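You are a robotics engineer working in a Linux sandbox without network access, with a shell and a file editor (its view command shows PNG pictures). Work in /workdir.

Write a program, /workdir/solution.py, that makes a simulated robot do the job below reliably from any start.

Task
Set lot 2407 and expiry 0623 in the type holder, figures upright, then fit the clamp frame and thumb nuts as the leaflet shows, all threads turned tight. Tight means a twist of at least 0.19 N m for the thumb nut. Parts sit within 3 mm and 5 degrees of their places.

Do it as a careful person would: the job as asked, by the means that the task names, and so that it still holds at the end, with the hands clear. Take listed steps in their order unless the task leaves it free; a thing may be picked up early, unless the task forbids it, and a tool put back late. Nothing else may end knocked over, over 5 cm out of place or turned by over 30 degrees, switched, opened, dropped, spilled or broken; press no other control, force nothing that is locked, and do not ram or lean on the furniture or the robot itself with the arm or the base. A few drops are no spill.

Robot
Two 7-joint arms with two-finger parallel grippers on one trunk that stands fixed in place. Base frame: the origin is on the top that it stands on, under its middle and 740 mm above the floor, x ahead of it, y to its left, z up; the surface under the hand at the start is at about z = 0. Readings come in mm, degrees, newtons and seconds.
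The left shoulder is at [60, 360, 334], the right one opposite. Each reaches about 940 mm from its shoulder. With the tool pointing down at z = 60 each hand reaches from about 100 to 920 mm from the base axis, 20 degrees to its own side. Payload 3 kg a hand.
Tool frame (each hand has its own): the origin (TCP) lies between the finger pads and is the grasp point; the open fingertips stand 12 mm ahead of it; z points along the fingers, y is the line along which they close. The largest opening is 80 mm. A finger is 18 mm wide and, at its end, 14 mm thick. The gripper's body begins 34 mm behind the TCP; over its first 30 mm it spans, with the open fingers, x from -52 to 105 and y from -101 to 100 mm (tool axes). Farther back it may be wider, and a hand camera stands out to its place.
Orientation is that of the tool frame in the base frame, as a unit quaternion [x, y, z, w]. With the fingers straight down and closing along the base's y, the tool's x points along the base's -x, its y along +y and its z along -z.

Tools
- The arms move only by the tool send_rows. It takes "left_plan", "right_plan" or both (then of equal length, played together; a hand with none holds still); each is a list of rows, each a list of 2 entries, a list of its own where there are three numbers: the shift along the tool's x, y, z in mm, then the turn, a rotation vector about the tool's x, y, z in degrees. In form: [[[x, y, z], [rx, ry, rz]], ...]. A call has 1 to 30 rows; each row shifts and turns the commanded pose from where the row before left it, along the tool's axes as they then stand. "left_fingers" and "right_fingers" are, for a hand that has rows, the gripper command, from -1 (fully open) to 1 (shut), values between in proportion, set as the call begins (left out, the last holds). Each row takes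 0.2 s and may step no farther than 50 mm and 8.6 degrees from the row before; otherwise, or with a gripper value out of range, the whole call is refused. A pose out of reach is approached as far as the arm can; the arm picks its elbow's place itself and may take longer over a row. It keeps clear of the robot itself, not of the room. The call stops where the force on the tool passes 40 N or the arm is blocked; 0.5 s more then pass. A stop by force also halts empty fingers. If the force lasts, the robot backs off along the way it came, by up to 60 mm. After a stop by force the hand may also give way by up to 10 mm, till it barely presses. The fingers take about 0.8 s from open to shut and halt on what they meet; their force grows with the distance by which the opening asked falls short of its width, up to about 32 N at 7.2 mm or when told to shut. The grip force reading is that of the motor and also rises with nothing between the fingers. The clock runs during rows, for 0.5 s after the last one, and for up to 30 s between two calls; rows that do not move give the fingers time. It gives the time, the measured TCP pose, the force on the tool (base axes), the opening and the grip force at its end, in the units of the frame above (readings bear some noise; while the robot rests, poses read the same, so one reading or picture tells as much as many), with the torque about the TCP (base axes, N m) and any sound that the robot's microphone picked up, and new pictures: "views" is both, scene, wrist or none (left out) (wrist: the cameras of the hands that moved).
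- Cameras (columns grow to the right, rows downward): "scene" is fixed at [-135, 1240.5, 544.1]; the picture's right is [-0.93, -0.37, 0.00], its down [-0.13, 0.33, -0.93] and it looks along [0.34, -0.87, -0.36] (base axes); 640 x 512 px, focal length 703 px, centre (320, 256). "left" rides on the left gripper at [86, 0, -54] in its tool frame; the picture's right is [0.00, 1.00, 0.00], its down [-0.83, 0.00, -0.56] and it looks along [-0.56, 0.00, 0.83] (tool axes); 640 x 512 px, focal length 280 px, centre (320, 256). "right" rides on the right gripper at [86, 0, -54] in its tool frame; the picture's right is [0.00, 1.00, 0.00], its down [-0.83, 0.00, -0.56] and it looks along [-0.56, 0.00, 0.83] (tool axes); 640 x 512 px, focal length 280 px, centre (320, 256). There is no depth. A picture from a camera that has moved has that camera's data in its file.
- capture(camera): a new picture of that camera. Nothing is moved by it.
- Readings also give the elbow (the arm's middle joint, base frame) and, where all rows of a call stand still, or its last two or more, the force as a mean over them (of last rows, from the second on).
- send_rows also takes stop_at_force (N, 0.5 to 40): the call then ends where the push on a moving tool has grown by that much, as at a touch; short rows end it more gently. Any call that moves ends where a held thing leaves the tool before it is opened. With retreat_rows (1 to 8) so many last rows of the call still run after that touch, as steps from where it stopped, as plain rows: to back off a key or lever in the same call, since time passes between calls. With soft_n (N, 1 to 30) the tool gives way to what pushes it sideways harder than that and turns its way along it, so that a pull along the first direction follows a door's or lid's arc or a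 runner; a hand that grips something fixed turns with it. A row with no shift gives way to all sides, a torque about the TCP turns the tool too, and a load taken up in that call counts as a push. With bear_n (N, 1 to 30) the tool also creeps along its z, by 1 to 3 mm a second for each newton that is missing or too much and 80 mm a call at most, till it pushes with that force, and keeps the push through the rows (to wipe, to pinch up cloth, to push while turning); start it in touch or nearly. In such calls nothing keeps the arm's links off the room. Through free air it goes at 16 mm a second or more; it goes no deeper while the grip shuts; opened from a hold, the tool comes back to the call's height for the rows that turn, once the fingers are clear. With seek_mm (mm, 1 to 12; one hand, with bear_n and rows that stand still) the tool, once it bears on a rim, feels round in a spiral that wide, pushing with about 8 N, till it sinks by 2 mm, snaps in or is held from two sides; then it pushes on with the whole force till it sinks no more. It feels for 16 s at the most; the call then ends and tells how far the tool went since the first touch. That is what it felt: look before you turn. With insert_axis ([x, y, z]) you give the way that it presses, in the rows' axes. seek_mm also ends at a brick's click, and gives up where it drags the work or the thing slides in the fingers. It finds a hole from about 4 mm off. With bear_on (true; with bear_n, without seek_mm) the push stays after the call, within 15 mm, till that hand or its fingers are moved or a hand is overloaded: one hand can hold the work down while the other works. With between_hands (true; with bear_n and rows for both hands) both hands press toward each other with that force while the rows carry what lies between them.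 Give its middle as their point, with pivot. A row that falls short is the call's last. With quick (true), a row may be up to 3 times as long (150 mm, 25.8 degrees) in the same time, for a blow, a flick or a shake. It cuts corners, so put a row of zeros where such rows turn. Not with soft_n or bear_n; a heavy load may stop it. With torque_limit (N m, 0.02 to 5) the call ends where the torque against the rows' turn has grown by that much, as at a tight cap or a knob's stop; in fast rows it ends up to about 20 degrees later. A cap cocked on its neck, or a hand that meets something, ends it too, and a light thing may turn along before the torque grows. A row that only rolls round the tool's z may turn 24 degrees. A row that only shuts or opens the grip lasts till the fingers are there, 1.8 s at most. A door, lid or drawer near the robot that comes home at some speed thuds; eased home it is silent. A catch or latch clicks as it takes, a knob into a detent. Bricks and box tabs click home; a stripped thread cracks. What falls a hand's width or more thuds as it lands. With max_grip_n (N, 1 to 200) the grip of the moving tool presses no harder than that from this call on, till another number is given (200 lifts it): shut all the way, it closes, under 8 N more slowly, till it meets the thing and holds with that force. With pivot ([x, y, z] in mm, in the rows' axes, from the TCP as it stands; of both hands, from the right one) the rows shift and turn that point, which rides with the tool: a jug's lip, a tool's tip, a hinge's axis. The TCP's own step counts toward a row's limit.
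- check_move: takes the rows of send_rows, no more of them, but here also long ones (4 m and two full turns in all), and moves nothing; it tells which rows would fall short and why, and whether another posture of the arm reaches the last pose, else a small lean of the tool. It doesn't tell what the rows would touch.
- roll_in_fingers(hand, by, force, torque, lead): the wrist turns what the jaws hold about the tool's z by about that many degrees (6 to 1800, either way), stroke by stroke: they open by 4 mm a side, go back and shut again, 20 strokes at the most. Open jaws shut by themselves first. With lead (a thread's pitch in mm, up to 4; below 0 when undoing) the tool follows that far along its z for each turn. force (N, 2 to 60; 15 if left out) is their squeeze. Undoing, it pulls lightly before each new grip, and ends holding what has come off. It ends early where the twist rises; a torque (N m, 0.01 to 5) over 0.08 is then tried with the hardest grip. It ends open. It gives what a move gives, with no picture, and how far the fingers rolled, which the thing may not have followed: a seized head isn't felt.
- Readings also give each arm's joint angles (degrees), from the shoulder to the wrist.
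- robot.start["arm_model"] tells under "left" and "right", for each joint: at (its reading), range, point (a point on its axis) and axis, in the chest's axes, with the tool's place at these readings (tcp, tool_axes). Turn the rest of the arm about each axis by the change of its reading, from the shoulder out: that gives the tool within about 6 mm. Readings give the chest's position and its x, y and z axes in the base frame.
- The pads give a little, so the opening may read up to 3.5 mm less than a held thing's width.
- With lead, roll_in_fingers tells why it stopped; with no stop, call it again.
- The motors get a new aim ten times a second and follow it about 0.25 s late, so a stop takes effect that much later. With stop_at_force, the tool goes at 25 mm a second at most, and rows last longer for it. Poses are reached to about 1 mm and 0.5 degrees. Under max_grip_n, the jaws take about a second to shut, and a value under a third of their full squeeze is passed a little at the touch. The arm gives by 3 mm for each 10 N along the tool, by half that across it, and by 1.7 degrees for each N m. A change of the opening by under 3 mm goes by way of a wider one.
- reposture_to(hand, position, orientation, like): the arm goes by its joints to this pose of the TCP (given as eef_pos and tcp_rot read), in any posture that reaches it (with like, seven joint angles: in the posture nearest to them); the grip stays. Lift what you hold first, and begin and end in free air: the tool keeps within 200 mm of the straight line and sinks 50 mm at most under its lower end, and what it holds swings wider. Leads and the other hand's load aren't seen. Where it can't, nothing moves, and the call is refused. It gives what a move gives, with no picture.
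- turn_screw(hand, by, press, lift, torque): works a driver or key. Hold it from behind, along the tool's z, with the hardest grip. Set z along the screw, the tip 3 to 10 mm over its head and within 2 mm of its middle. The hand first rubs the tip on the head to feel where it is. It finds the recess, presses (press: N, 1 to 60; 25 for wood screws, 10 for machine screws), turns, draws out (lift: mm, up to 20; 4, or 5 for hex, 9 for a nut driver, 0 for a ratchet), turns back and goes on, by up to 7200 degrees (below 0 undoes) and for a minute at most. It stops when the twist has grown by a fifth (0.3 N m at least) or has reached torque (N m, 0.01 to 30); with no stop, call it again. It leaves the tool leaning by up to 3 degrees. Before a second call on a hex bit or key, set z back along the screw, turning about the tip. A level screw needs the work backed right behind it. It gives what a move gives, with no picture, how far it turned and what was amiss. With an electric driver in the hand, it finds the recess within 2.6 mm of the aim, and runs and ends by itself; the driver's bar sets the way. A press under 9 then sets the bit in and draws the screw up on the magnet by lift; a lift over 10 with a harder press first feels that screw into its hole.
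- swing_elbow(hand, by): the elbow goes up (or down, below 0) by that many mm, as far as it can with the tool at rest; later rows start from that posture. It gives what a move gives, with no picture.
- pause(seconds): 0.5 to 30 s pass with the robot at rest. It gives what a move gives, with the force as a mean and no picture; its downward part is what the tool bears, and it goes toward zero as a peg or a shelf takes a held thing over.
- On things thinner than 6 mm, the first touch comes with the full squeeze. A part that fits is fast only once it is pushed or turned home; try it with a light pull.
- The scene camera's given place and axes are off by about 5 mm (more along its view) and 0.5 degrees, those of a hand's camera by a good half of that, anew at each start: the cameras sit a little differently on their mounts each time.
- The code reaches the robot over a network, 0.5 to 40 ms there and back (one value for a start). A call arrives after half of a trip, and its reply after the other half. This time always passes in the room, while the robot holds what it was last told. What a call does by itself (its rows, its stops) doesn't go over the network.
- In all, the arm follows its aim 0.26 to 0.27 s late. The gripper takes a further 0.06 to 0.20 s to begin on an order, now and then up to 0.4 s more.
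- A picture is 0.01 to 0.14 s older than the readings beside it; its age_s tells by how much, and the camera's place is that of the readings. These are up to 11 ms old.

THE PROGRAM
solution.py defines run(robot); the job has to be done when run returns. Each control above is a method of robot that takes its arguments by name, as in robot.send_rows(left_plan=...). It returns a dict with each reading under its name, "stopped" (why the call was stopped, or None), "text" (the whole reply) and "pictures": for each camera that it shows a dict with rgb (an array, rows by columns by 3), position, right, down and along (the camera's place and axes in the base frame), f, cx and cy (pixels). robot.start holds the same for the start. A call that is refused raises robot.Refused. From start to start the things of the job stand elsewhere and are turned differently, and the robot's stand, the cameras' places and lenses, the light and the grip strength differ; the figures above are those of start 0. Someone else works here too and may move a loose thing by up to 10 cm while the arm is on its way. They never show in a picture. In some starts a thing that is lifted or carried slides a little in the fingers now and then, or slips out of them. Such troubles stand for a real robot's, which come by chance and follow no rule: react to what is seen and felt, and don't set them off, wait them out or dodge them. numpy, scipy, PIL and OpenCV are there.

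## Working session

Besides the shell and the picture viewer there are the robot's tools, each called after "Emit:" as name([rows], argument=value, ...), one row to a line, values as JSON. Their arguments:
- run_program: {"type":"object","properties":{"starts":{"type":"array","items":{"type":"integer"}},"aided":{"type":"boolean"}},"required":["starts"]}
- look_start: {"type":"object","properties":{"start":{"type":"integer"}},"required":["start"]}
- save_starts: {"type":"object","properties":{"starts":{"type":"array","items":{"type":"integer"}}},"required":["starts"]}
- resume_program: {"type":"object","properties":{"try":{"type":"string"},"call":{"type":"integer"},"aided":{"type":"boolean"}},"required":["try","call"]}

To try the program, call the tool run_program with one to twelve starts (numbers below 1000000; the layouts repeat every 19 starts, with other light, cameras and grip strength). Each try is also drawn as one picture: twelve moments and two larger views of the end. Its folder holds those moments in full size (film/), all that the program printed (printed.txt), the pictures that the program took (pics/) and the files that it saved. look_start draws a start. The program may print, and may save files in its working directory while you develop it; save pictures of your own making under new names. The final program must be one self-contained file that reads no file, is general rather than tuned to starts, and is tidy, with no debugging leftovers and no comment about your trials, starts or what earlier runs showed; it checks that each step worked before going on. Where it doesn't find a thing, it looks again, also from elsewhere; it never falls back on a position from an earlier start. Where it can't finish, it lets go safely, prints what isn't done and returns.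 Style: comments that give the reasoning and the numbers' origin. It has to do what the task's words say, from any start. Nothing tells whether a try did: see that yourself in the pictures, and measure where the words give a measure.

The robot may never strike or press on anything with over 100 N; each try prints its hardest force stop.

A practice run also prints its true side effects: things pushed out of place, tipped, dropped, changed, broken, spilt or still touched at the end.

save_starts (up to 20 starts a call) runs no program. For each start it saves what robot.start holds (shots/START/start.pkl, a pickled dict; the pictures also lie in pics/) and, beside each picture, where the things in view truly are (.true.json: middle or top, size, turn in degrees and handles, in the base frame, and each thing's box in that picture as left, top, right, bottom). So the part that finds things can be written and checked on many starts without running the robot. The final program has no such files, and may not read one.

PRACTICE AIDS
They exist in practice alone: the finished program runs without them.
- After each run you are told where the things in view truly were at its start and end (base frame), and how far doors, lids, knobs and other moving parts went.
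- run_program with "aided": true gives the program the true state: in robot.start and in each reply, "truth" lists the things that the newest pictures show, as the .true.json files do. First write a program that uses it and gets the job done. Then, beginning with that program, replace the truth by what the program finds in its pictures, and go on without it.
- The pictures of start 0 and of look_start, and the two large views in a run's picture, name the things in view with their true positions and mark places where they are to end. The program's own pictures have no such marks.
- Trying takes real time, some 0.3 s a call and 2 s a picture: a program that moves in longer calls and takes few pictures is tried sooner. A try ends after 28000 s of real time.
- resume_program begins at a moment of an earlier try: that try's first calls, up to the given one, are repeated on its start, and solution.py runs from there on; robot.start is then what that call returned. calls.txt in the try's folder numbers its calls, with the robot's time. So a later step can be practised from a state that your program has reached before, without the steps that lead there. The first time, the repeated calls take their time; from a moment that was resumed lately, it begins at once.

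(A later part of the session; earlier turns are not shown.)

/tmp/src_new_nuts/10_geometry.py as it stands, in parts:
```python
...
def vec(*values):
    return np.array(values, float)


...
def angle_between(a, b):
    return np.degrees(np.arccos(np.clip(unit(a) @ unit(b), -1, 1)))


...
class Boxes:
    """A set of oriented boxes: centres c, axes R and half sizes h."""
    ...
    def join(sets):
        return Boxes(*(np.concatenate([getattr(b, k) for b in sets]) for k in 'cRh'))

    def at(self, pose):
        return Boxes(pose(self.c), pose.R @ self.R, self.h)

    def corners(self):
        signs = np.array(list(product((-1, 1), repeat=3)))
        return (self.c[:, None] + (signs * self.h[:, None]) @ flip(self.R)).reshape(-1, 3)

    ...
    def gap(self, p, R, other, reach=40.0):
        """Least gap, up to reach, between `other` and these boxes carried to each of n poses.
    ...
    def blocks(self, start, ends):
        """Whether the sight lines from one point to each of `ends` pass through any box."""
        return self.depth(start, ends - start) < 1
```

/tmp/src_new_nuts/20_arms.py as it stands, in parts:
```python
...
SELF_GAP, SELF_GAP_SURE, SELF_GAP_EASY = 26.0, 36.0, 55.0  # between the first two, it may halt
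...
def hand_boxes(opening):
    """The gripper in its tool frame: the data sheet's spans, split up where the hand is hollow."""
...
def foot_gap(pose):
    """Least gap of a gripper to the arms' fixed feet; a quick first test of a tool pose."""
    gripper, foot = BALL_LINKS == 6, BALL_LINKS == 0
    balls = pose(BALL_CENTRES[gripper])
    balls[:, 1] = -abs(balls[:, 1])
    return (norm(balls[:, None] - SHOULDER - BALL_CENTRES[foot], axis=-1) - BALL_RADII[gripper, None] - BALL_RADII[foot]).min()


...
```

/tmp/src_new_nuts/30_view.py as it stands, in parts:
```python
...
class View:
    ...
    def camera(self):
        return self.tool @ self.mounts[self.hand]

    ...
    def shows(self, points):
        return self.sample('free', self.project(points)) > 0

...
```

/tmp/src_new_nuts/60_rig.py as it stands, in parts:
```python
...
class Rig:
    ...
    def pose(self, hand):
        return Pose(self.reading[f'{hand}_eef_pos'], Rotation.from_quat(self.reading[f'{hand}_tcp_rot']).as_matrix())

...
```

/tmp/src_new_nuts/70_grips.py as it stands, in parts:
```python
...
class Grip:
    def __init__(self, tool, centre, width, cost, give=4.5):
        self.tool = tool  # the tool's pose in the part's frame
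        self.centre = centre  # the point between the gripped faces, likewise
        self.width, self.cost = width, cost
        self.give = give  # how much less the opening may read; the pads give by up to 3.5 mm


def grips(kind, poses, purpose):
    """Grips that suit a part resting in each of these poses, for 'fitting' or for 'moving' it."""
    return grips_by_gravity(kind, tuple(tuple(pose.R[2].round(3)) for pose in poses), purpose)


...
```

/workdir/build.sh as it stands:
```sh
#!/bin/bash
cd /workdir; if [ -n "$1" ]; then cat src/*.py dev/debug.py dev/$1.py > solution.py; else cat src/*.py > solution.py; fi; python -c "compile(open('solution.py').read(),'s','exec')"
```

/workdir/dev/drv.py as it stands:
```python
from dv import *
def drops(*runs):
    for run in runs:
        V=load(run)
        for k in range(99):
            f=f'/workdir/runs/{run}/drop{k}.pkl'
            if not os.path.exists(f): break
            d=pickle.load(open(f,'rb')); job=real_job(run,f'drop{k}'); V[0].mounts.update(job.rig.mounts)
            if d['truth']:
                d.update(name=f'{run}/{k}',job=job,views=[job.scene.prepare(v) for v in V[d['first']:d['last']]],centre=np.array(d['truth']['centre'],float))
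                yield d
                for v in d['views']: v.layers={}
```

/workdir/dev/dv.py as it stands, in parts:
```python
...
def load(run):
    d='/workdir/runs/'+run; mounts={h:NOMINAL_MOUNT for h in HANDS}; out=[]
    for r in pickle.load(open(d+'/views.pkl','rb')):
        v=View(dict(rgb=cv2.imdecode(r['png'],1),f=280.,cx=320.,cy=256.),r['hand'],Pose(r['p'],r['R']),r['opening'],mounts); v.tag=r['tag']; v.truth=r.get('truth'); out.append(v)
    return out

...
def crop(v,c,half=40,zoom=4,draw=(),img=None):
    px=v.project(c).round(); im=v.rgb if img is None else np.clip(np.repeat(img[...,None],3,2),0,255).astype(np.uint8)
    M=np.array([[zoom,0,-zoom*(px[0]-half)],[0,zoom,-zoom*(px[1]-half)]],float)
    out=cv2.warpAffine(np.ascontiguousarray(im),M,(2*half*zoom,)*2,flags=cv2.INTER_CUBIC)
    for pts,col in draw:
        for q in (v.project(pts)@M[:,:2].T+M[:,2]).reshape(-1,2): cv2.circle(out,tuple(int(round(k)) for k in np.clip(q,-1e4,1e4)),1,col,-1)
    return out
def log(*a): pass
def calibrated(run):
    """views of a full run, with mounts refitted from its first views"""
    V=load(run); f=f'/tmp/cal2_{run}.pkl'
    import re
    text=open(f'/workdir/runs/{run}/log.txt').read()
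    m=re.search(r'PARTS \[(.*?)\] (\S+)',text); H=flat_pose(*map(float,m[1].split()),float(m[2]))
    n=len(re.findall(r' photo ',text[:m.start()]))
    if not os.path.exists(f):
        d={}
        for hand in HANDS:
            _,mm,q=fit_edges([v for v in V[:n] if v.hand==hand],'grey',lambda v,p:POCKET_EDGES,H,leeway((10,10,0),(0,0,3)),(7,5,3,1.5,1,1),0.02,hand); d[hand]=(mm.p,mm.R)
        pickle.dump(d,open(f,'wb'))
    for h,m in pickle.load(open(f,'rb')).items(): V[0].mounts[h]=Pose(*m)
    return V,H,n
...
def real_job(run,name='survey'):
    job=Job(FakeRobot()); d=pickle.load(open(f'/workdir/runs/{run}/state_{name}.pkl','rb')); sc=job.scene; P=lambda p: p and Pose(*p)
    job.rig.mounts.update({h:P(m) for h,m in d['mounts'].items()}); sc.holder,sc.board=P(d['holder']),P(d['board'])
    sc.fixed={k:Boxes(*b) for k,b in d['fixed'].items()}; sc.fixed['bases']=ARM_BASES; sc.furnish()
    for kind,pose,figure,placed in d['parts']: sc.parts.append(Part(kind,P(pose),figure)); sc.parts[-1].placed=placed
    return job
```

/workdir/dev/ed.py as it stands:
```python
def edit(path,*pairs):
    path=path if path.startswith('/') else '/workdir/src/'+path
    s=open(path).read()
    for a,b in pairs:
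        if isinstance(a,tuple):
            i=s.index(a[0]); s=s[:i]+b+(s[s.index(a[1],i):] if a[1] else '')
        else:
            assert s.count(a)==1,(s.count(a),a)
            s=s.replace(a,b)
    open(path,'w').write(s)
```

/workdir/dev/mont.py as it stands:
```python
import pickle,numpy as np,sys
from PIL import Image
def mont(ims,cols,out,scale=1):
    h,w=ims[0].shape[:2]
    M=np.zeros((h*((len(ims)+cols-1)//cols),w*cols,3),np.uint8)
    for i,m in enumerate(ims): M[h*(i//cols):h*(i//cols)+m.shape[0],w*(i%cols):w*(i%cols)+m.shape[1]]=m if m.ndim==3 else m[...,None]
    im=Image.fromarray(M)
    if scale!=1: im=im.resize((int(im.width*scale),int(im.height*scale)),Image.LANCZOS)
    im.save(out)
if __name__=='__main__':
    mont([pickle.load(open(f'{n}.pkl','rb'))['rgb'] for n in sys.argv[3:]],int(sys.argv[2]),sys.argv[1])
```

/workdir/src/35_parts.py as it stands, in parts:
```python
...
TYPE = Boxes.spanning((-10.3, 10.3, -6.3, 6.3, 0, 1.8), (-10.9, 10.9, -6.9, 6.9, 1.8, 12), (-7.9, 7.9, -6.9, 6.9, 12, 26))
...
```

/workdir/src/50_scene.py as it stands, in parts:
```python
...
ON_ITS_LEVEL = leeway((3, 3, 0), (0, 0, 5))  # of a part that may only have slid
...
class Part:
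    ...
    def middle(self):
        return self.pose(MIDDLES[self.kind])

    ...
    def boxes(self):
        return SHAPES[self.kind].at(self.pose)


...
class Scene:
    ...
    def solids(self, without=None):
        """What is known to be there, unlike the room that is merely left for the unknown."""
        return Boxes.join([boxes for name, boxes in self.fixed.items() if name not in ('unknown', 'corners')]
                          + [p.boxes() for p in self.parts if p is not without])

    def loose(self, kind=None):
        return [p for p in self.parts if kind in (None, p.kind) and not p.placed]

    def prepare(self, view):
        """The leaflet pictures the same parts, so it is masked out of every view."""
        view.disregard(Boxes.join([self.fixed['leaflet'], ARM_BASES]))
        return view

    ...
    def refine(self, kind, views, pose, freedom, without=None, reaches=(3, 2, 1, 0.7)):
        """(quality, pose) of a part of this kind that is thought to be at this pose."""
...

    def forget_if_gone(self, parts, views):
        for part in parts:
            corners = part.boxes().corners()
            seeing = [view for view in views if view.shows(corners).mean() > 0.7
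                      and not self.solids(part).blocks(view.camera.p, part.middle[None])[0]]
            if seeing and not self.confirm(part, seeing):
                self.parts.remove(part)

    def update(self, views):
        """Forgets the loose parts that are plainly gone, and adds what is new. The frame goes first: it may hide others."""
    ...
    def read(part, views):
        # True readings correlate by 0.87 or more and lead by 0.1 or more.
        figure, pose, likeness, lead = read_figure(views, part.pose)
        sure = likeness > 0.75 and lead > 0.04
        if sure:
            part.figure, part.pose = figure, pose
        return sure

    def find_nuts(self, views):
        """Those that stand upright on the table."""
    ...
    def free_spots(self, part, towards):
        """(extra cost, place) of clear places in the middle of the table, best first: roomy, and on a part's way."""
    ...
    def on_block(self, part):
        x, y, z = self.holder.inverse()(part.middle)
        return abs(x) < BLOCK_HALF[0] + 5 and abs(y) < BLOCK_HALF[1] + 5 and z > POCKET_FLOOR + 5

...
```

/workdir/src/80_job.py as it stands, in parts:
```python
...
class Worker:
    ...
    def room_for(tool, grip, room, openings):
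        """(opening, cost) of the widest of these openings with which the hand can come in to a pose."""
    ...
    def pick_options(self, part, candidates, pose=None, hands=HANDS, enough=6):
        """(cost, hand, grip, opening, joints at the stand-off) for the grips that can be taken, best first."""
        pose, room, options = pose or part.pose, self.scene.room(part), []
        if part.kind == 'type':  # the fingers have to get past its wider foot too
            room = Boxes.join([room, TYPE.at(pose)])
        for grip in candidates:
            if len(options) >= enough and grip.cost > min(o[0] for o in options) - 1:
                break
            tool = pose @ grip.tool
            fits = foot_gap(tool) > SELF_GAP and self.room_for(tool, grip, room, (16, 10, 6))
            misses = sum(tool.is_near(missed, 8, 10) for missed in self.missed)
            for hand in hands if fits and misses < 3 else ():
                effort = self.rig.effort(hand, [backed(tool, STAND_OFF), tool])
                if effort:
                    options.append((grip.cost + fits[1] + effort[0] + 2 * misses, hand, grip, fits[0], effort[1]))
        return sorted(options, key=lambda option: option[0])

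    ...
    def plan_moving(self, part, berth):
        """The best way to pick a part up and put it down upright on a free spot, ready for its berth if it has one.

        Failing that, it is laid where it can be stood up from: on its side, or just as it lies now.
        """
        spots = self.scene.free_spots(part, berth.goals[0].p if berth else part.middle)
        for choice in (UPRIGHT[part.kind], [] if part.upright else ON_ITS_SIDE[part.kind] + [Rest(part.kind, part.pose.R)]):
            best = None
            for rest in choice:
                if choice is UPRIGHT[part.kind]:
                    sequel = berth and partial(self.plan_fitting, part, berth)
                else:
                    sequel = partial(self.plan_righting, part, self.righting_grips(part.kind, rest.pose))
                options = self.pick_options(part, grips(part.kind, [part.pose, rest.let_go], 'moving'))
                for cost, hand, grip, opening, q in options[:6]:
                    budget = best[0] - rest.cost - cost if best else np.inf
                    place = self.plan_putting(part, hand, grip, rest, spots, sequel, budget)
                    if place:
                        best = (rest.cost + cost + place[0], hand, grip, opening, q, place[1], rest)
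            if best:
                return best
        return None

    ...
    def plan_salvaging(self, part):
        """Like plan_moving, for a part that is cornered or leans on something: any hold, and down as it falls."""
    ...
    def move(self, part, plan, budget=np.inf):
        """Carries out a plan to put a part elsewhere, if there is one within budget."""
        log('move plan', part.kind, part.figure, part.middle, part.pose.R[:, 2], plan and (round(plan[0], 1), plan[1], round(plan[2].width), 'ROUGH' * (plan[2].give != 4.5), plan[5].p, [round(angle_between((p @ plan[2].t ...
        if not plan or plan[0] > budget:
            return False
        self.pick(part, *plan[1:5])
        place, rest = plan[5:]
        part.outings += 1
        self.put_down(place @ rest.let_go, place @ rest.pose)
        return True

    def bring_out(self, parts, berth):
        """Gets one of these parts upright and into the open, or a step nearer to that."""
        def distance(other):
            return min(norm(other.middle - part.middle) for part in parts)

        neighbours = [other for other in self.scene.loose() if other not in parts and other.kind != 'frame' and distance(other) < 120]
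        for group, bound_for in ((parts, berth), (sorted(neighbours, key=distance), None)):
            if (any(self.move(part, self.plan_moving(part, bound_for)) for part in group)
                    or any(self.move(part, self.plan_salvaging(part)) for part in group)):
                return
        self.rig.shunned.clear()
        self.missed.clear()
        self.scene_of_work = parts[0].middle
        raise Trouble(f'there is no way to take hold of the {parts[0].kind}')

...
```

```bash
cd /workdir && python - <<'E'
import sys; sys.path.insert(0,'dev')
from ed import edit
edit('80_job.py',("'ROUGH' * (plan[2].give != 4.5)","'ROUGH' * bool(plan[2].give != 4.5)"))
E
ls runs | tail -12; tail -3 solution.py | cut -c1-300; grep -a -n "confirm nut\|FAULT\|TROUBLE\|LOOSE\|close look\|suspect" runs/040_start73/log.txt | cut -c1-260
```

```text
031_start71
031_start73
031_start75
032_start64
033_start64
034_start64
035_start64
036_start65
037_start66
038_start73
039_start64
040_start73
    log('UNDONE', job.undone()); print('undone', job.undone(), 'faults left', todo)
    finish(job)
FAULTS = [('type','over'),('type','skew'),('type','over'),('type','there'),('type','skew'),('type','over'),('type','skew'),('type','over'),('type','skew')]
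7:FAULT over type [ -1. -15.  98.]
9:TROUBLE the type has slipped
15:confirm nut None 0.55 [-0.04 -0.16  0.  ] 0.0
16:LOOSE frame None [  52. -272.   18.] [0. 0. 1.]; type 3 [128. 144.  13.] [0. 0. 1.]; type 2 [-29. 319.  13.] [0. 0. 1.]; nut None [ 210. -206.   12.] [0. 0. 1.]; nut None [104. -48.  12.] [0. 0. 1.]; type 0 [ -0. -16.  33.] [0. 0. 1.]; type None [203. 127. 
25:confirm nut None 0.54 [0.01 0.75 0.  ] 0.0
42:FAULT skew type [  2. -30.  86.]
44:TROUBLE the type has slipped
49:confirm nut None 0.33 [1.23 0.29 0.  ] -0.0
50:confirm nut None 0.56 [ 0.28 -0.63  0.  ] 0.0
51:   suspect 0.37 [ 460. -242.   13.] 90
52:   suspect 0.36 [323. 135.  13.] 90
53:   suspect 0.35 [ 334. -364.   13.] 90
54:   suspect 0.35 [227.   1.  13.] 90
55:   suspect 0.33 [ 471. -256.   12.] 0
56:   suspect 0.31 [ 284. -184.   14.] 180
59:   close look 0.62 (array([ 471., -256.,   12.]), 0)
60:LOOSE frame None [  52. -272.   18.] [0. 0. 1.]; type 3 [129. 145.  13.] [0. 0. 1.]; type 2 [-29. 319.  13.] [0. 0. 1.]; nut None [104. -48.  12.] [0. 0. 1.]; type 6 [  2. -31.  45.] [0. 0. 1.]; nut None [ 211. -206.   12.] [0. 0. 1.];
67:FAULT over type [ -0. -33.  86.]
69:TROUBLE the type has slipped
73:confirm nut None 0.58 [-0.39  0.11  0.  ] -0.0
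74:LOOSE frame None [  52. -272.   18.] [0. 0. 1.]; type 3 [129. 145.  13.] [0. 0. 1.]; type 2 [-29. 319.  13.] [0. 0. 1.]; nut None [104. -48.  12.] [0. 0. 1.]; nut None [ 211. -206.   12.] [0. 0. 1.]; type None [ -1. -58.  40.] [-0.  -0.9  0.3];
91:confirm nut None 0.57 [0.22 0.29 0.  ] 0.0
92:confirm nut None 0.51 [-0.18  0.22  0.  ] 0.0
98:FAULT there type [ 30. -35.  98.]
100:TROUBLE the type has slipped
105:confirm nut None 0.65 [ 0.02 -0.14  0.  ] 0.0
106:confirm nut None 0.42 [0.28 0.11 0.  ] -0.0
107:LOOSE frame None [  52. -272.   18.] [0. 0. 1.]; type 3 [129. 146.  13.] [0. 0. 1.]; type 2 [-29. 319.  13.] [0. 0. 1.]; nut None [104. -48.  12.] [0. 0. 1.]; nut None [ 211. -206.   12.] [0. 0. 1.]; type None [ 67. -35.  10.] [ 1.   0.  -0.2];
118:TROUBLE the type is not as it was put down
124:confirm nut None 0.58 [-0.11  0.1   0.  ] 0.0
125:confirm nut None 0.51 [-0.59 -0.02  0.  ] 0.0
126:LOOSE frame None [  52. -272.   18.] [0. 0. 1.]; type 3 [128. 145.  13.] [0. 0. 1.]; type 2 [-29. 319.  13.] [0. 0. 1.]; nut None [104. -48.  12.] [0. 0. 1.]; nut None [ 210. -206.   12.] [0. 0. 1.]; type 6 [99. 43. 13.] [0. 0. 1.];
132:FAULT skew type [-11. -33.  88.]
134:TROUBLE the type has slipped
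138:confirm nut None 0.57 [ 0.24 -0.17  0.  ] 0.0
139:LOOSE frame None [  52. -272.   18.] [0. 0. 1.]; type 3 [128. 145.  13.] [0. 0. 1.]; type 2 [-29. 319.  13.] [0. 0. 1.]; nut None [104. -48.  12.] [0. 0. 1.]; nut None [ 210. -206.   12.] [0. 0. 1.]; type None [  1. -35.  36.] [-1.   0.  -0.2];
```

```bash
cd /workdir && tail -5 runs/040_start73/calls.txt | cut -c1-200; grep -a "STATE" runs/040_start73/log.txt | cut -c1-200; cat dev/calls.py; cat /tmp/t1.py
```

```text
289 624.5 s reposture_to
290 627.2 s send_rows
291 628.2 s send_rows
292 631.3 s reposture_to
293 632.3 s send_rows
STATE ['/workdir/runs/031_start73/state_half.pkl']
#112 STATE before1 t258.7
#153 STATE before2 t353.5
#176 STATE before3 t434.1
#213 STATE before4 t522.6
#233 STATE before5 t578.8
#251 STATE before6 t620.1
"""calls.py TAG RUN... : the call numbers of that state"""
import sys,pickle
for run in sys.argv[2:]:
    d=pickle.load(open(f'/workdir/runs/{run}/state_{sys.argv[1]}.pkl','rb'))
    print(run,d['t'],[int(c[0]) for c in (l.split() for l in open(f'/workdir/runs/{run}/calls.txt')) if abs(float(c[1])-d['t'])<0.051])
import sys; sys.path.insert(0,'/workdir/dev')
import dv
from drv import *
import time
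for d in drops(*sys.argv[1:]):
    sc=d['job'].scene; t=time.time(); c=d['centre']; kind=d['kind']; mid={'nut':9*Z,'type':14*Z,'frame':4*Z}[kind]; notes=[]
    dv.log=lambda *a: notes.append(' '.join(map(str,a))) if 'frame' in a[0] else None
    for p in sc.loose(kind):
        if norm(p.middle-c)<8 or kind=='frame': sc.parts.remove(p)
    new_style=kind=='nut' and not d['name'].startswith('032')
    views=d['views'][-3:-1] if new_style else d['views']
    before=list(sc.parts); sc.update(views); extra=''
    if kind=='nut' and not any(norm(p.middle-c)<8 for p in sc.parts):
        S=sc.stray_nuts(views); k=[i for i,s in enumerate(S) if norm(s-c)<15]; extra=f'rank {k} of {len(S)}'
        if k: sc.add_stray_nut(d['views'][-2:] if new_style else views,S[k[0]])
    new=[p for p in sc.parts if p not in before]; out=[]
    for p in new:
        q=sc.refine(p.kind,[v for v in views if v.shows(p.middle)] or views,p.pose,ON_ITS_LEVEL,p)[0]
        out.append(f"{p.kind}{p.figure or ''} off {norm(p.pose(mid)-c):.1f} tilt {angle_between(p.pose.R[:,2],Z):.0f} q{q:.2f}"+' PLACED'*p.placed)
    print(d['name'][:3],d['name'].split('/')[1],sc.holder.inverse()(c).round().astype(int),'t',d['truth']['tilt'],'n',sum(bool(v.shows(c)) for v in views),extra,*out,*notes,f'lost {sum(p not in sc.parts for p in before)} {time.time()-t:.0f}s',flush=True)
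```

```bash
cd /workdir && cat > /tmp/t2.py <<'E'
import sys; sys.path.insert(0,'/workdir/dev')
from dv import *
import re,time
for run in sys.argv[1:]:
    job=real_job(run); V=load(run)
    for v in V: v.mounts=job.rig.mounts
    text=open(f'/workdir/runs/{run}/log.txt',errors='ignore').read(); n=len(re.findall(r' photo ',text[:text.index('PARTS')]))
    sc=job.scene; known=[p for p in sc.parts if p.kind=='nut']; views=[sc.prepare(v) for v in V[:n]]
    rows=[]
    for p in known:
        for v in views:
            if v.shows(p.boxes().corners()).mean()>0.7 and not sc.solids(p).blocks(v.camera.p,p.middle[None])[0]:
                q=sc.refine('nut',[v],p.pose,ON_ITS_LEVEL,p)[0]; rows.append((round(norm(v.camera.p-p.middle)),round(angle_between(v.camera.p-p.middle,Z)),round(q,2)))
    for p in known: sc.parts.remove(p)
    t=time.time(); sc.find_nuts(views)
    print(run,n,[ (p.middle.round(), round(min(norm(p.middle-k.middle) for k in known),1)) for p in sc.parts if p.kind=='nut'],f'{time.time()-t:.0f}s',sorted(rows),flush=True)
E
python /tmp/t2.py $(ls runs | grep '^031_')
```

```text
031_start64 14 [(array([ 409., -268.,   12.]), np.float64(0.1)), (array([380., -64.,  12.]), np.float64(0.1))] 6s [(246, 12, np.float64(0.66)), (270, 27, np.float64(0.64)), (290, 34, np.float64(0.59)), (301, 36, np.float64(0.48)), (308, 31, np.float64(0.6)), (312, 32, np.float64(0.59)), (396, 48, np.float64(0.58)), (447, 72, np.float64(0.43))]
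031_start65 14 [(array([337.,  66.,  12.]), np.float64(0.3)), (array([ 278., -123.,   12.]), np.float64(0.6))] 7s [(172, 23, np.float64(0.67)), (175, 22, np.float64(0.6)), (183, 35, np.float64(0.55)), (194, 41, np.float64(0.6)), (205, 35, np.float64(0.61)), (207, 40, np.float64(0.65)), (208, 34, np.float64(0.59)), (210, 39, np.float64(0.62)), (259, 11, np.float64(0.57)), (286, 15, np.float64(0.69)), (300, 22, np.float64(0.52)), (300, 60, np.float64(0.33)), (308, 36, np.float64(0.64)), (342, 35, np.float64(0.54)), (346, 37, np.float64(0.65)), (390, 44, np.float64(0.49))]
031_start66 14 [(array([424.,  60.,  12.]), np.float64(0.5)), (array([ 243., -288.,   12.]), np.float64(0.2))] 6s [(262, 53, np.float64(0.43)), (263, 18, np.float64(0.62)), (263, 53, np.float64(0.44)), (269, 9, np.float64(0.7)), (270, 51, np.float64(0.55)), (285, 61, np.float64(0.38)), (300, 37, np.float64(0.58)), (341, 36, np.float64(0.54)), (345, 40, np.float64(0.63)), (360, 66, np.float64(0.32)), (419, 49, np.float64(0.52))]
031_start70 14 [(array([301.,  10.,  12.]), np.float64(0.3)), (array([  68., -110.,   12.]), np.float64(0.4))] 6s [(166, 23, np.float64(0.7)), (169, 23, np.float64(0.68)), (186, 40, np.float64(0.65)), (191, 42, np.float64(0.58)), (212, 40, np.float64(0.62)), (212, 40, np.float64(0.65)), (262, 54, np.float64(0.51)), (263, 54, np.float64(0.52)), (273, 25, np.float64(0.62)), (280, 29, np.float64(0.68)), (289, 20, np.float64(0.6)), (293, 23, np.float64(0.6)), (314, 30, np.float64(0.66)), (360, 41, np.float64(0.64)), (397, 47, np.float64(0.43))]
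031_start71 14 [(array([ 347., -245.,   12.]), np.float64(0.0)), (array([ 257., -300.,   12.]), np.float64(0.1))] 6s [(223, 44, np.float64(0.59)), (271, 6, np.float64(0.66)), (281, 29, np.float64(0.55)), (281, 29, np.float64(0.63)), (296, 24, np.float64(0.66)), (334, 64, np.float64(0.34)), (356, 41, np.float64(0.6)), (371, 67, np.float64(0.23))]
031_start73 14 [(array([ 470., -256.,   12.]), np.float64(0.1)), (array([364., -98.,  12.]), np.float64(0.1))] 6s [(188, 38, np.float64(0.58)), (221, 49, np.float64(0.53)), (253, 3, np.float64(0.65)), (301, 33, np.float64(0.59)), (311, 36, np.float64(0.6)), (312, 27, np.float64(0.59)), (322, 40, np.float64(0.58)), (357, 39, np.float64(0.51)), (376, 42, np.float64(0.6))]
031_start75 14 [(array([ 301., -169.,   12.]), np.float64(0.1)), (array([ 328., -279.,   12.]), np.float64(0.1))] 10s [(149, 17, np.float64(0.66)), (155, 10, np.float64(0.65)), (158, 10, np.float64(0.66)), (200, 40, np.float64(0.65)), (201, 39, np.float64(0.65)), (209, 48, np.float64(0.6)), (213, 41, np.float64(0.65)), (218, 41, np.float64(0.64)), (261, 19, np.float64(0.67)), (268, 23, np.float64(0.67)), (285, 18, np.float64(0.66)), (300, 25, np.float64(0.61)), (301, 35, np.float64(0.53)), (303, 62, np.float64(0.33)), (319, 31, np.float64(0.69)), (329, 42, np.float64(0.69)), (359, 41, np.float64(0.59)), (366, 43, np.float64(0.63))]
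```

```bash
cd /workdir && python - <<'E'
import sys; sys.path.insert(0,'dev')
from ed import edit
edit('50_scene.py',("""    def forget_if_gone(self, parts, views):
        for part in parts:
            corners = part.boxes().corners()
            seeing = [view for view in views if view.shows(corners).mean() > 0.7
""","""    def forget_if_gone(self, parts, views):
        \"\"\"Only views from fairly high up count: beyond 50 degrees a true fit may score as low as a false one.\"\"\"
        for part in parts:
            corners = part.boxes().corners()
            seeing = [view for view in views if view.shows(corners).mean() > 0.7 and angle_between(view.camera.p - part.middle, Z) < 50
"""))
E
grep -n " 620.1 s" runs/040_start73/calls.txt; ./build.sh faults; echo "FAULTS = [('type','over'),('type','skew'),('type','over'),('type','skew')]; STATE='/workdir/runs/040_start73/state_before6.pkl'" >> solution.py
```

```text
288:288 620.1 s send_rows
```

Emit:
resume_program(try="040_start73", call=288, aided=true)

```text
start 73: the program ran to its end; ended at 1331 s after 342 calls; force stops 0; side effects: none; picture: runs/041_start73/film.png
truly, at the start (base frame, mm): figure two type middle [231.0, 269.0, 14.0], turned 70.0 degrees; figure four type middle [450.0, 183.0, 14.0], turned 174.0 degrees; figure zero type middle [366.0, 29.0, 14.0], turned 71.0 degrees; figure seven type middle [324.0, -9.0, 14.0], turned 62.0 degrees; figure zero type middle [174.0, 85.0, 14.0], turned -94.0 degrees; figure six type middle [461.0, 75.0, 14.0], turned -64.0 degrees; figure two type middle [342.0, -150.0, 14.0], turned 2.0 degrees; figure three type middle [388.0, 94.0, 14.0], turned -153.0 degrees; blue clamp frame middle [312.0, -322.0, 18.0], turned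 -67.0 degrees; thumb nut middle [364.0, -98.0, 9.0], turned 178.0 degrees; thumb nut middle [471.0, -256.0, 9.0], turned 86.0 degrees; code leaflet middle [605.0, -33.0, 133.0], turned -87.0 degrees; frame rest middle [312.0, -322.0, 7.0], turned -67.0 degrees; figure one type middle [390.0, 241.0, 22.0], turned -90.0 degrees; figure eight type middle [340.0, 145.0, 22.0], turned -90.0 degrees; type board middle [365.0, 225.0, 7.0], turned -90.0 degrees
truly, at the end (base frame, mm): figure two type middle [231.0, 269.0, 14.0], turned 70.0 degrees; figure four type middle [260.0, 3.0, 34.0], turned -90.0 degrees; figure zero type middle [260.0, -16.0, 34.0], turned 90.0 degrees; figure seven type middle [260.0, -35.0, 34.0], turned -90.0 degrees; figure zero type middle [260.0, -66.0, 34.0], turned -90.0 degrees; figure six type middle [263.0, -85.0, 36.0], turned -90.0 degrees; figure two type middle [260.0, 23.0, 34.0], turned -90.0 degrees; figure three type middle [388.0, 94.0, 14.0], turned -153.0 degrees; blue clamp frame middle [312.0, -322.0, 18.0], turned -67.0 degrees; thumb nut middle [370.0, -105.0, 9.0], turned -60.0 degrees; thumb nut middle [471.0, -256.0, 9.0], turned 86.0 degrees
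figure 6 in pocket 6: the fingers did not close on the type as they should
figure 6 in pocket 6: the fingers did not close on the type as they should
figure 6 in pocket 6: the fingers did not close on the type as they should
figure 6 in pocket 6: the fingers did not close on the type as they should
figure 6 in pocket 6: the fingers did not close on the type as they should
figure 6 in pocket 6: the fingers did not close on the type as they should
figure 6 in pocket 6: the fingers did not close on the type as they should
figure 6 in pocket 6: the fingers did not close on the type as they should
figure 6 in pocket 6: the fingers did not close on the type as they should
undone ['figure 6 in pocket 6', 'figure 2 in pocket 7', 'figure 3 in pocket 8', 'proofreading the code', 'the clamp frame', 'the thumb nut at the LOT end', 'the thumb nut at the EXP end'] faults left [('type', 'over'), ('type', 'skew'), ('type', 'over'), ('type', 'skew')]
```

```bash
cd /workdir && grep -a -v "photo\|confirm" runs/041_start73/log.txt | cut -c1-230 | head -90; ls runs/041_start73/pics | head -50
```

```text
STATE ['/workdir/runs/040_start73/state_before6.pkl']
== figure 6 in pocket 6
== figure 6 in pocket 6
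fit plans
move plan type 6 [261.96 -84.52  35.87] [0.83 0.   0.55] None
move plan type 6 [261.96 -84.52  35.87] [0.83 0.   0.55] (np.float64(8.7), 'right', 34, 'ROUGH', array([355., -15.,   0.]), [0, 0], 56)
gripped 36.2 28.0 [0.49 2.16 0.17]
TROUBLE the fingers did not close on the type as they should
#282 STATE before1 t700.7
LOOSE frame None [  52. -273.   18.] [0. 0. 1.]; type 3 [127. 145.  13.] [0. 0. 1.]; type 2 [-29. 319.  13.] [0. 0. 1.]; nut None [104. -48.  12.] [0. 0. 1.]; nut None [ 211. -206.   12.] [0. 0. 1.]; type None [  1. -34.  36.] [-1
== figure 6 in pocket 6
move plan type None [261.34 -84.51  35.93] [-0.98  0.01 -0.21] None
move plan type None [261.34 -84.51  35.93] [-0.98  0.01 -0.21] (np.float64(7.7), 'left', 31, 'ROUGH', array([355., -15.,   0.]), [0, 0], 102)
gripped 35.9 28.0 [ 0.2  -1.18  0.63]
TROUBLE the fingers did not close on the type as they should
#295 STATE before2 t736.6
LOOSE frame None [  52. -273.   18.] [0. 0. 1.]; type 3 [127. 145.  13.] [0. 0. 1.]; type 2 [-29. 319.  13.] [0. 0. 1.]; nut None [104. -48.  12.] [0. 0. 1.]; nut None [ 211. -206.   12.] [0. 0. 1.]; type None [  2. -35.  36.] [-1
== figure 6 in pocket 6
move plan type None [261.55 -84.61  36.07] [-0.98  0.   -0.21] None
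move plan type None [261.55 -84.61  36.07] [-0.98  0.   -0.21] (np.float64(9.7), 'left', 31, 'ROUGH', array([355., -15.,   0.]), [0, 0], 102)
gripped 35.9 27.9 [ 0.16 -1.48 -0.33]
TROUBLE the fingers did not close on the type as they should
#308 STATE before3 t768.7
LOOSE frame None [  52. -273.   18.] [0. 0. 1.]; type 3 [127. 145.  13.] [0. 0. 1.]; type 2 [-29. 319.  13.] [0. 0. 1.]; nut None [104. -48.  12.] [0. 0. 1.]; nut None [ 211. -207.   12.] [0. 0. 1.]; type 6 [  2. -35.  36.] [0.8 0
== figure 6 in pocket 6
fit plans
move plan type 6 [262.15 -84.8   35.94] [0.83 0.   0.55] None
move plan type 6 [262.15 -84.8   35.94] [0.83 0.   0.55] (np.float64(8.7), 'left', 34, 'ROUGH', array([355., -15.,   0.]), [10, 10], 56)
gripped 36.1 28.2 [-0.66 -1.77  0.42]
TROUBLE the fingers did not close on the type as they should
#321 STATE before4 t803.6
LOOSE frame None [  52. -273.   18.] [0. 0. 1.]; type 3 [127. 145.  13.] [0. 0. 1.]; type 2 [-29. 319.  13.] [0. 0. 1.]; nut None [104. -48.  12.] [0. 0. 1.]; nut None [ 212. -207.   12.] [0. 0. 1.]; type None [  1. -34.  35.] [-1
== figure 6 in pocket 6
move plan type None [261.18 -84.51  34.53] [-0.98  0.   -0.21] None
move plan type None [261.18 -84.51  34.53] [-0.98  0.   -0.21] (np.float64(9.8), 'left', 31, 'ROUGH', array([355., -15.,   0.]), [0, 0], 102)
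gripped 35.9 28.2 [0.07 1.31 0.33]
TROUBLE the fingers did not close on the type as they should
#334 STATE before5 t841.4
LOOSE frame None [  52. -273.   18.] [0. 0. 1.]; type 3 [128. 145.  13.] [0. 0. 1.]; type 2 [-29. 319.  13.] [0. 0. 1.]; nut None [105. -48.  12.] [0. 0. 1.]; nut None [ 212. -207.   12.] [0. 0. 1.]; type None [  0. -35.  34.] [-1
== figure 6 in pocket 6
move plan type None [260.03 -84.56  34.44] [-0.98  0.   -0.21] None
move plan type None [260.03 -84.56  34.44] [-0.98  0.   -0.21] (np.float64(11.6), 'left', 31, 'ROUGH', array([355., -15.,   0.]), [0, 0], 102)
gripped 35.9 27.8 [ 0.23 -0.86  0.54]
TROUBLE the fingers did not close on the type as they should
#347 STATE before6 t875.7
LOOSE frame None [  52. -273.   18.] [0. 0. 1.]; type 3 [128. 145.  13.] [0. 0. 1.]; type 2 [-29. 319.  13.] [0. 0. 1.]; nut None [104. -48.  12.] [0. 0. 1.]; nut None [ 211. -207.   12.] [0. 0. 1.]; type None [  1. -35.  36.] [-1
== figure 6 in pocket 6
move plan type None [261.15 -84.89  35.71] [-0.98  0.01 -0.21] None
move plan type None [261.15 -84.89  35.71] [-0.98  0.01 -0.21] (np.float64(11.8), 'left', 31, 'ROUGH', array([355., -15.,   0.]), [0, 0], 102)
gripped 35.7 27.6 [-0.68  1.25  0.01]
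TROUBLE the fingers did not close on the type as they should
#360 STATE before7 t910.6
LOOSE frame None [  52. -273.   18.] [0. 0. 1.]; type 3 [128. 145.  13.] [0. 0. 1.]; type 2 [-29. 319.  13.] [0. 0. 1.]; nut None [104. -48.  12.] [0. 0. 1.]; nut None [ 211. -207.   12.] [0. 0. 1.]; type 6 [  2. -35.  36.] [ 0.8 
== figure 6 in pocket 6
fit plans
move plan type 6 [262.32 -84.57  35.93] [ 0.83 -0.01  0.56] None
move plan type 6 [262.32 -84.57  35.93] [ 0.83 -0.01  0.56] (np.float64(8.7), 'left', 34, 'ROUGH', array([355., -15.,   0.]), [10, 10], 56)
gripped 35.9 28.1 [ 0.87  2.15 -0.06]
TROUBLE the fingers did not close on the type as they should
#373 STATE before8 t952.7
LOOSE frame None [  52. -273.   18.] [0. 0. 1.]; type 3 [128. 145.  13.] [0. 0. 1.]; type 2 [-29. 319.  13.] [0. 0. 1.]; nut None [104. -48.  12.] [0. 0. 1.]; nut None [ 211. -207.   12.] [0. 0. 1.]; type 6 [  3. -35.  37.] [0.7 0
== figure 6 in pocket 6
fit plans
move plan type 6 [262.82 -84.91  36.68] [0.72 0.03 0.69] None
move plan type 6 [262.82 -84.91  36.68] [0.72 0.03 0.69] (np.float64(8.8), 'left', 33, 'ROUGH', array([355., -15.,   0.]), [10, 10], 46)
gripped 37.0 28.3 [ 0.03  1.43 -0.77]
TROUBLE the fingers did not close on the type as they should
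#386 STATE before9 t993.6
LOOSE frame None [  52. -273.   18.] [0. 0. 1.]; type 3 [127. 145.  13.] [0. 0. 1.]; type 2 [-29. 319.  13.] [0. 0. 1.]; nut None [104. -48.  12.] [0. 0. 1.]; nut None [ 211. -207.   12.] [0. 0. 1.]; type None [  0. -34.  34.] [-1
== figure 6 in pocket 6
move plan type None [260.04 -84.49  34.07] [-0.98  0.01 -0.21] None
move plan type None [260.04 -84.49  34.07] [-0.98  0.01 -0.21] None
move plan nut None [364.05 -97.73  12.  ] [0. 0. 1.] (np.float64(0.5), 'left', 26, '', array([ 370., -105.,    0.]), [0, 0], 0)
gripped 24.8 27.8 [-0.63 -0.24  0.4 ]
in hand nut 0.55 0.55 2 [-0.05  0.01  0.02] [ 0. -0. -0.] 24.8
#404 t1049.9 send_rows {'stop_at_force': 3} p [ 370.1 -104.4   15. ] F [-0.4  0.3 -0.2] T [-0.03  0.   -0.03] gap 24.8 | stopped in row 9 (left hand): the force on the tool changed by as much as was asked; the commanded pose now l
== figure 6 in pocket 6
move plan type None [260.04 -84.49  34.07] [-0.98  0.01 -0.21] None
move plan type None [260.04 -84.49  34.07] [-0.98  0.01 -0.21] None
move plan nut None [ 370.02 -104.72   12.  ] [0. 0. 1.] (np.float64(0.3), 'left', 26, '', array([ 370., -105.,    0.]), [0, 0], 0)
gripped 25.0 28.1 [-0.1  -0.03  0.9 ]
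in hand nut 0.56 0.56 2 [ 0.46  0.01 -0.11] [ 0.   -0.01 -0.  ] 25.0
#419 t1079.5 send_rows {'stop_at_force': 3} p [ 370.2 -105.1   14.7] F [-0.8  0.2  0.5] T [-0.02 -0.02  0.01] gap 25.0 | stopped in row 9 (left hand): the force on the tool changed by as much as was asked; the commanded pose now l
== figure 6 in pocket 6
move plan type None [260.04 -84.49  34.07] [-0.98  0.01 -0.21] None
move plan type None [260.04 -84.49  34.07] [-0.98  0.01 -0.21] None
move plan nut None [ 370.26 -105.29   12.  ] [0. 0. 1.] (np.float64(0.3), 'left', 26, '', array([ 370., -105.,    0.]), [0, 0], 0)
gripped 24.7 28.5 [0.34 0.24 0.  ]
in hand nut 0.57 0.57 2 [ 0.19  0.02 -0.59] [-0.01 -0.   -0.  ] 24.7
#434 t1109.0 send_rows {'stop_at_force': 3} p [ 370.6 -105.7   15. ] F [-1.   0.4  0.2] T [-0.01  0.    0.02] gap 24.7 | stopped in row 9 (left hand): the force on the tool changed by as much as was asked; the commanded pose now l
329_left.json
329_left.png
334_left.json
334_left.png
336_left.json
336_left.png
338_left.json
338_left.png
340_left.json
340_left.png
342_left.json
342_left.png
346_right.json
346_right.png
348_right.json
348_right.png
350_right.json
350_right.png
353_right.json
353_right.png
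355_right.json
355_right.png
358_right.json
358_right.png
369_left.json
369_left.png
371_left.json
371_left.png
374_left.json
374_left.png
385_left.json
385_left.png
387_left.json
387_left.png
390_left.json
390_left.png
400_left.json
400_left.png
403_left.json
403_left.png
406_left.json
406_left.png
416_left.json
416_left.png
418_left.json
418_left.png
422_left.json
422_left.png
432_left.json
432_left.png
```

```bash
cd /workdir && cat > /tmp/t3.py <<'E'
import sys; sys.path.insert(0,'/workdir/dev')
from dv import *
job=real_job('041_start73','before1'); V=load('041_start73')
for v in V: v.mounts=job.rig.mounts
c=vec(261.5,-84.5,36)
ims=[crop(v,c,45,4) for v in V[:24] if v.shows(c)][:8]
cv2.imwrite('/tmp/a.png',cv2.cvtColor(np.vstack([np.hstack(ims[:4]),np.hstack(ims[4:8])]),cv2.COLOR_RGB2BGR))
print([t for t in V[10].truth if 'six' in t['name']])
E
python /tmp/t3.py
```

```text
[{'name': 'figure six type', 'centre': [263.0, -85.0, 36.0], 'size': [14.0, 22.0, 28.0], 'yaw': -90.0, 'tilt': 55, 'foot_top_z': [19.0, 53.0]}]
```

View /tmp/a.png

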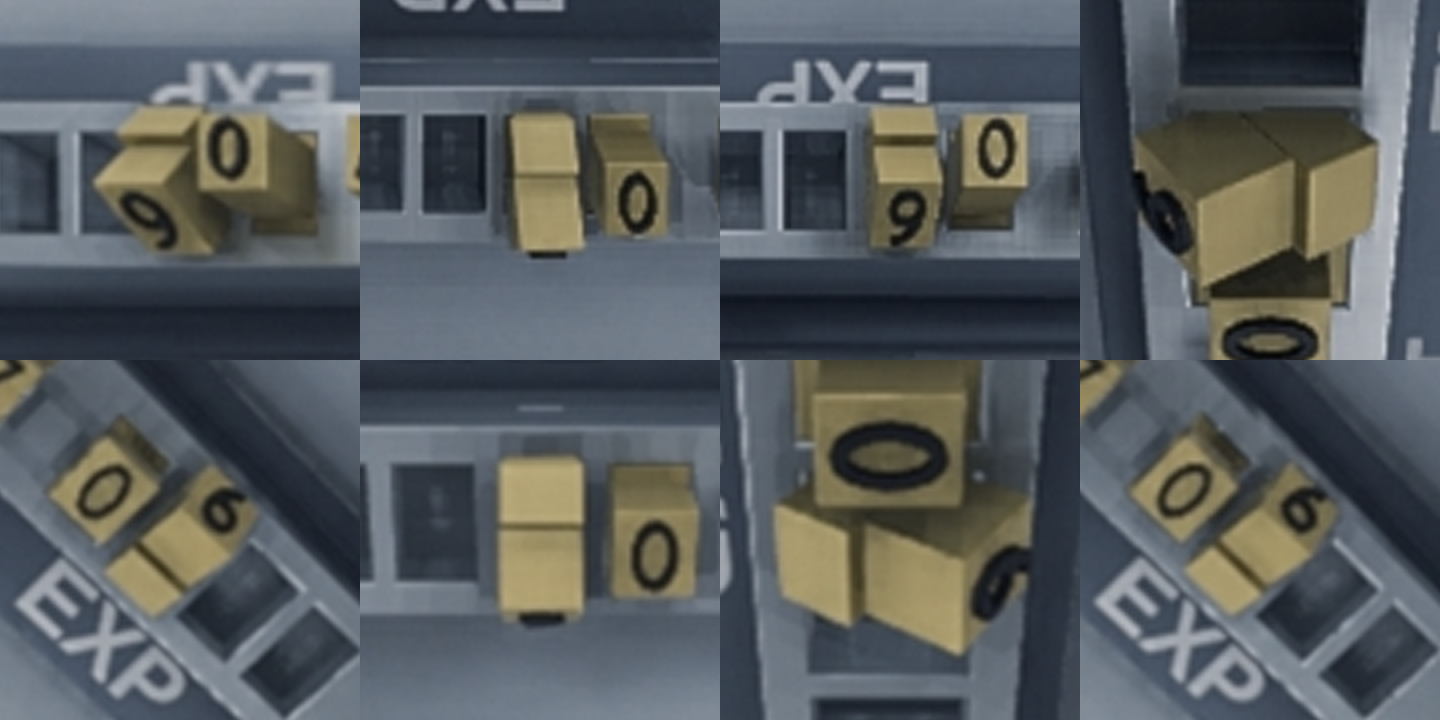

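```bash
cd /workdir && python - <<'E'
import sys; sys.path.insert(0,'dev')
from ed import edit
edit('80_job.py',
("""        pose, room, options = pose or part.pose, self.scene.room(part), []
        if part.kind == 'type':  # the fingers have to get past its wider foot too
            room = Boxes.join([room, TYPE.at(pose)])
""","""        pose, others, options = pose or part.pose, self.scene.room(part), []
        room = Boxes.join([others, TYPE.at(pose)]) if part.kind == 'type' else others  # the fingers have to get past its foot too
"""),
("""            fits = foot_gap(tool) > SELF_GAP and self.room_for(tool, grip, room, (16, 10, 6))
""","""            fits = (foot_gap(tool) > SELF_GAP and grip.shut.gap(tool.p[None], tool.R[None], others)[0] > 0
                    and self.room_for(tool, grip, room, (16, 10, 6)))
"""),
("""        spots = self.scene.free_spots(part, berth.goals[0].p if berth else part.middle)
""","""        spots = self.scene.free_spots(part, berth.goals[0].p if berth else part.middle)
        if part.upright and not berth:  # it is only in the way
            spots = [(cost, spot) for cost, spot in spots if norm(spot - part.middle) > 45]
"""),
("""        neighbours = [other for other in self.scene.loose() if other not in parts and other.kind != 'frame' and distance(other) < 120]
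""","""        neighbours = [other for other in self.scene.loose()
                      if other not in parts and other.kind != 'frame' and other.outings < 2 and distance(other) < 120]
"""))
edit('70_grips.py',("""        self.give = give  # how much less the opening may read; the pads give by up to 3.5 mm
""","""        self.give = give  # how much less the opening may read; the pads give by up to 3.5 mm

    @property
    def shut(self):
        \"\"\"The gripper as far as it may close.\"\"\"
        return hand_boxes(self.width - self.give)
"""))
E
cat > /tmp/t4.py <<'E'
import sys; sys.path.insert(0,'/workdir/dev')
from dv import *
import time
for name in ('before1','before2','before5'):
    job=real_job('041_start73',name); sc=job.scene; V=load('041_start73')
    for v in V: v.mounts=job.rig.mounts
    d=pickle.load(open(f'/workdir/runs/041_start73/state_{name}.pkl','rb'))
    views=[sc.prepare(v) for v in V if d['n']<int(v.tag)<d['n']+8][:2]
    sc.update(views)
    for p in sc.loose('type'):
        if sc.on_block(p):
            t=time.time(); plan=job.plan_salvaging(p)
            tool=plan and p.pose@plan[2].tool
            print(p.middle,p.pose.R[:,2],plan and (plan[0],plan[1],plan[2].width,plan[3],tool.p,tool.R[:,2],tool.R[:,1]),time.time()-t)
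E
python /tmp/t4.py
```

```text
[261.34 -84.51  35.93] [-0.98  0.01 -0.21] (np.float64(10.212255933965311), 'left', np.float64(31.32685456181304), np.float64(47.326854561813036), array([261.59, -84.51,  46.43]), array([-0.,  0., -1.]), array([ 1., -0.,  0.])) 1.3942320346832275
[261.55 -84.61  36.07] [-0.98  0.   -0.21] (np.float64(10.191321044141269), 'left', np.float64(31.24461777726577), np.float64(47.24461777726577), array([261.8 , -84.61,  46.57]), array([ 0., -0., -1.]), array([ 1., -0., -0.])) 1.266035556793213
[260.03 -84.56  34.44] [-0.98  0.   -0.21] (np.float64(10.194151054943642), 'left', np.float64(31.255063318792423), np.float64(47.25506331879242), array([260.28, -84.56,  44.94]), array([ 0., -0., -1.]), array([ 1., -0., -0.])) 1.4163293838500977
```

```bash
cd /workdir && ./build.sh faults; echo "FAULTS = [('type','over'),('type','skew'),('type','over'),('type','skew'),('type','skew'),('type','over'),('type','skew')]; STATE='/workdir/runs/040_start73/state_before6.pkl'" >> solution.py
```

```text
(no output)
```

Emit:
resume_program(try="040_start73", call=288, aided=true)

```text
start 73: the program ran to its end; ended at 2107 s after 628 calls; force stops 0; side effects: none; picture: runs/042_start73/film.png
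truly, at the start (base frame, mm): figure two type middle [231.0, 269.0, 14.0], turned 70.0 degrees; figure four type middle [450.0, 183.0, 14.0], turned 174.0 degrees; figure zero type middle [366.0, 29.0, 14.0], turned 71.0 degrees; figure seven type middle [324.0, -9.0, 14.0], turned 62.0 degrees; figure zero type middle [174.0, 85.0, 14.0], turned -94.0 degrees; figure six type middle [461.0, 75.0, 14.0], turned -64.0 degrees; figure two type middle [342.0, -150.0, 14.0], turned 2.0 degrees; figure three type middle [388.0, 94.0, 14.0], turned -153.0 degrees; blue clamp frame middle [312.0, -322.0, 18.0], turned -67.0 degrees; thumb nut middle [364.0, -98.0, 9.0], turned 178.0 degrees; thumb nut middle [471.0, -256.0, 9.0], turned 86.0 degrees; code leaflet middle [605.0, -33.0, 133.0], turned -87.0 degrees; frame rest middle [312.0, -322.0, 7.0], turned -67.0 degrees; figure one type middle [390.0, 241.0, 22.0], turned -90.0 degrees; figure eight type middle [340.0, 145.0, 22.0], turned -90.0 degrees; type board middle [365.0, 225.0, 7.0], turned -90.0 degrees
truly, at the end (base frame, mm): figure two type middle [260.0, -104.0, 34.0], turned -90.0 degrees; figure four type middle [260.0, 3.0, 34.0], turned -90.0 degrees; figure zero type middle [260.0, -16.0, 34.0], turned 90.0 degrees; figure seven type middle [260.0, -35.0, 34.0], turned -90.0 degrees; figure zero type middle [260.0, -66.0, 34.0], turned -90.0 degrees; figure six type middle [260.0, -84.0, 34.0], turned -91.0 degrees; figure two type middle [260.0, 23.0, 34.0], turned -90.0 degrees; figure three type middle [260.0, -122.0, 34.0], turned -90.0 degrees; blue clamp frame middle [260.0, -51.0, 36.0], turned -90.0 degrees; thumb nut middle [260.0, 68.0, 49.0], turned 128.0 degrees; thumb nut middle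 [260.0, -168.0, 49.0], turned -64.0 degrees
figure 6 in pocket 6: the type is not as it was put down
figure 6 in pocket 6: the type is not as it was put down
figure 6 in pocket 6: the type has slipped
figure 6 in pocket 6: the type is not where it was
figure 6 in pocket 6: the type is not where it was
figure 6 in pocket 6: the type is not where it was
figure 6 in pocket 6: the type is not as it was put down
figure 6 in pocket 6: the type has slipped
figure 6 in pocket 6: the type is stuck
figure 6 in pocket 6: the type is stuck
figure 2 in pocket 7: the type has slipped
figure 2 in pocket 7: the type is not as it was put down
figure 2 in pocket 7: the type has slipped
figure 2 in pocket 7: the type has slipped
figure 2 in pocket 7: the type is not as it was put down
figure 2 in pocket 7: the type has slipped
figure 2 in pocket 7: the type has slipped
undone [] faults left []
```

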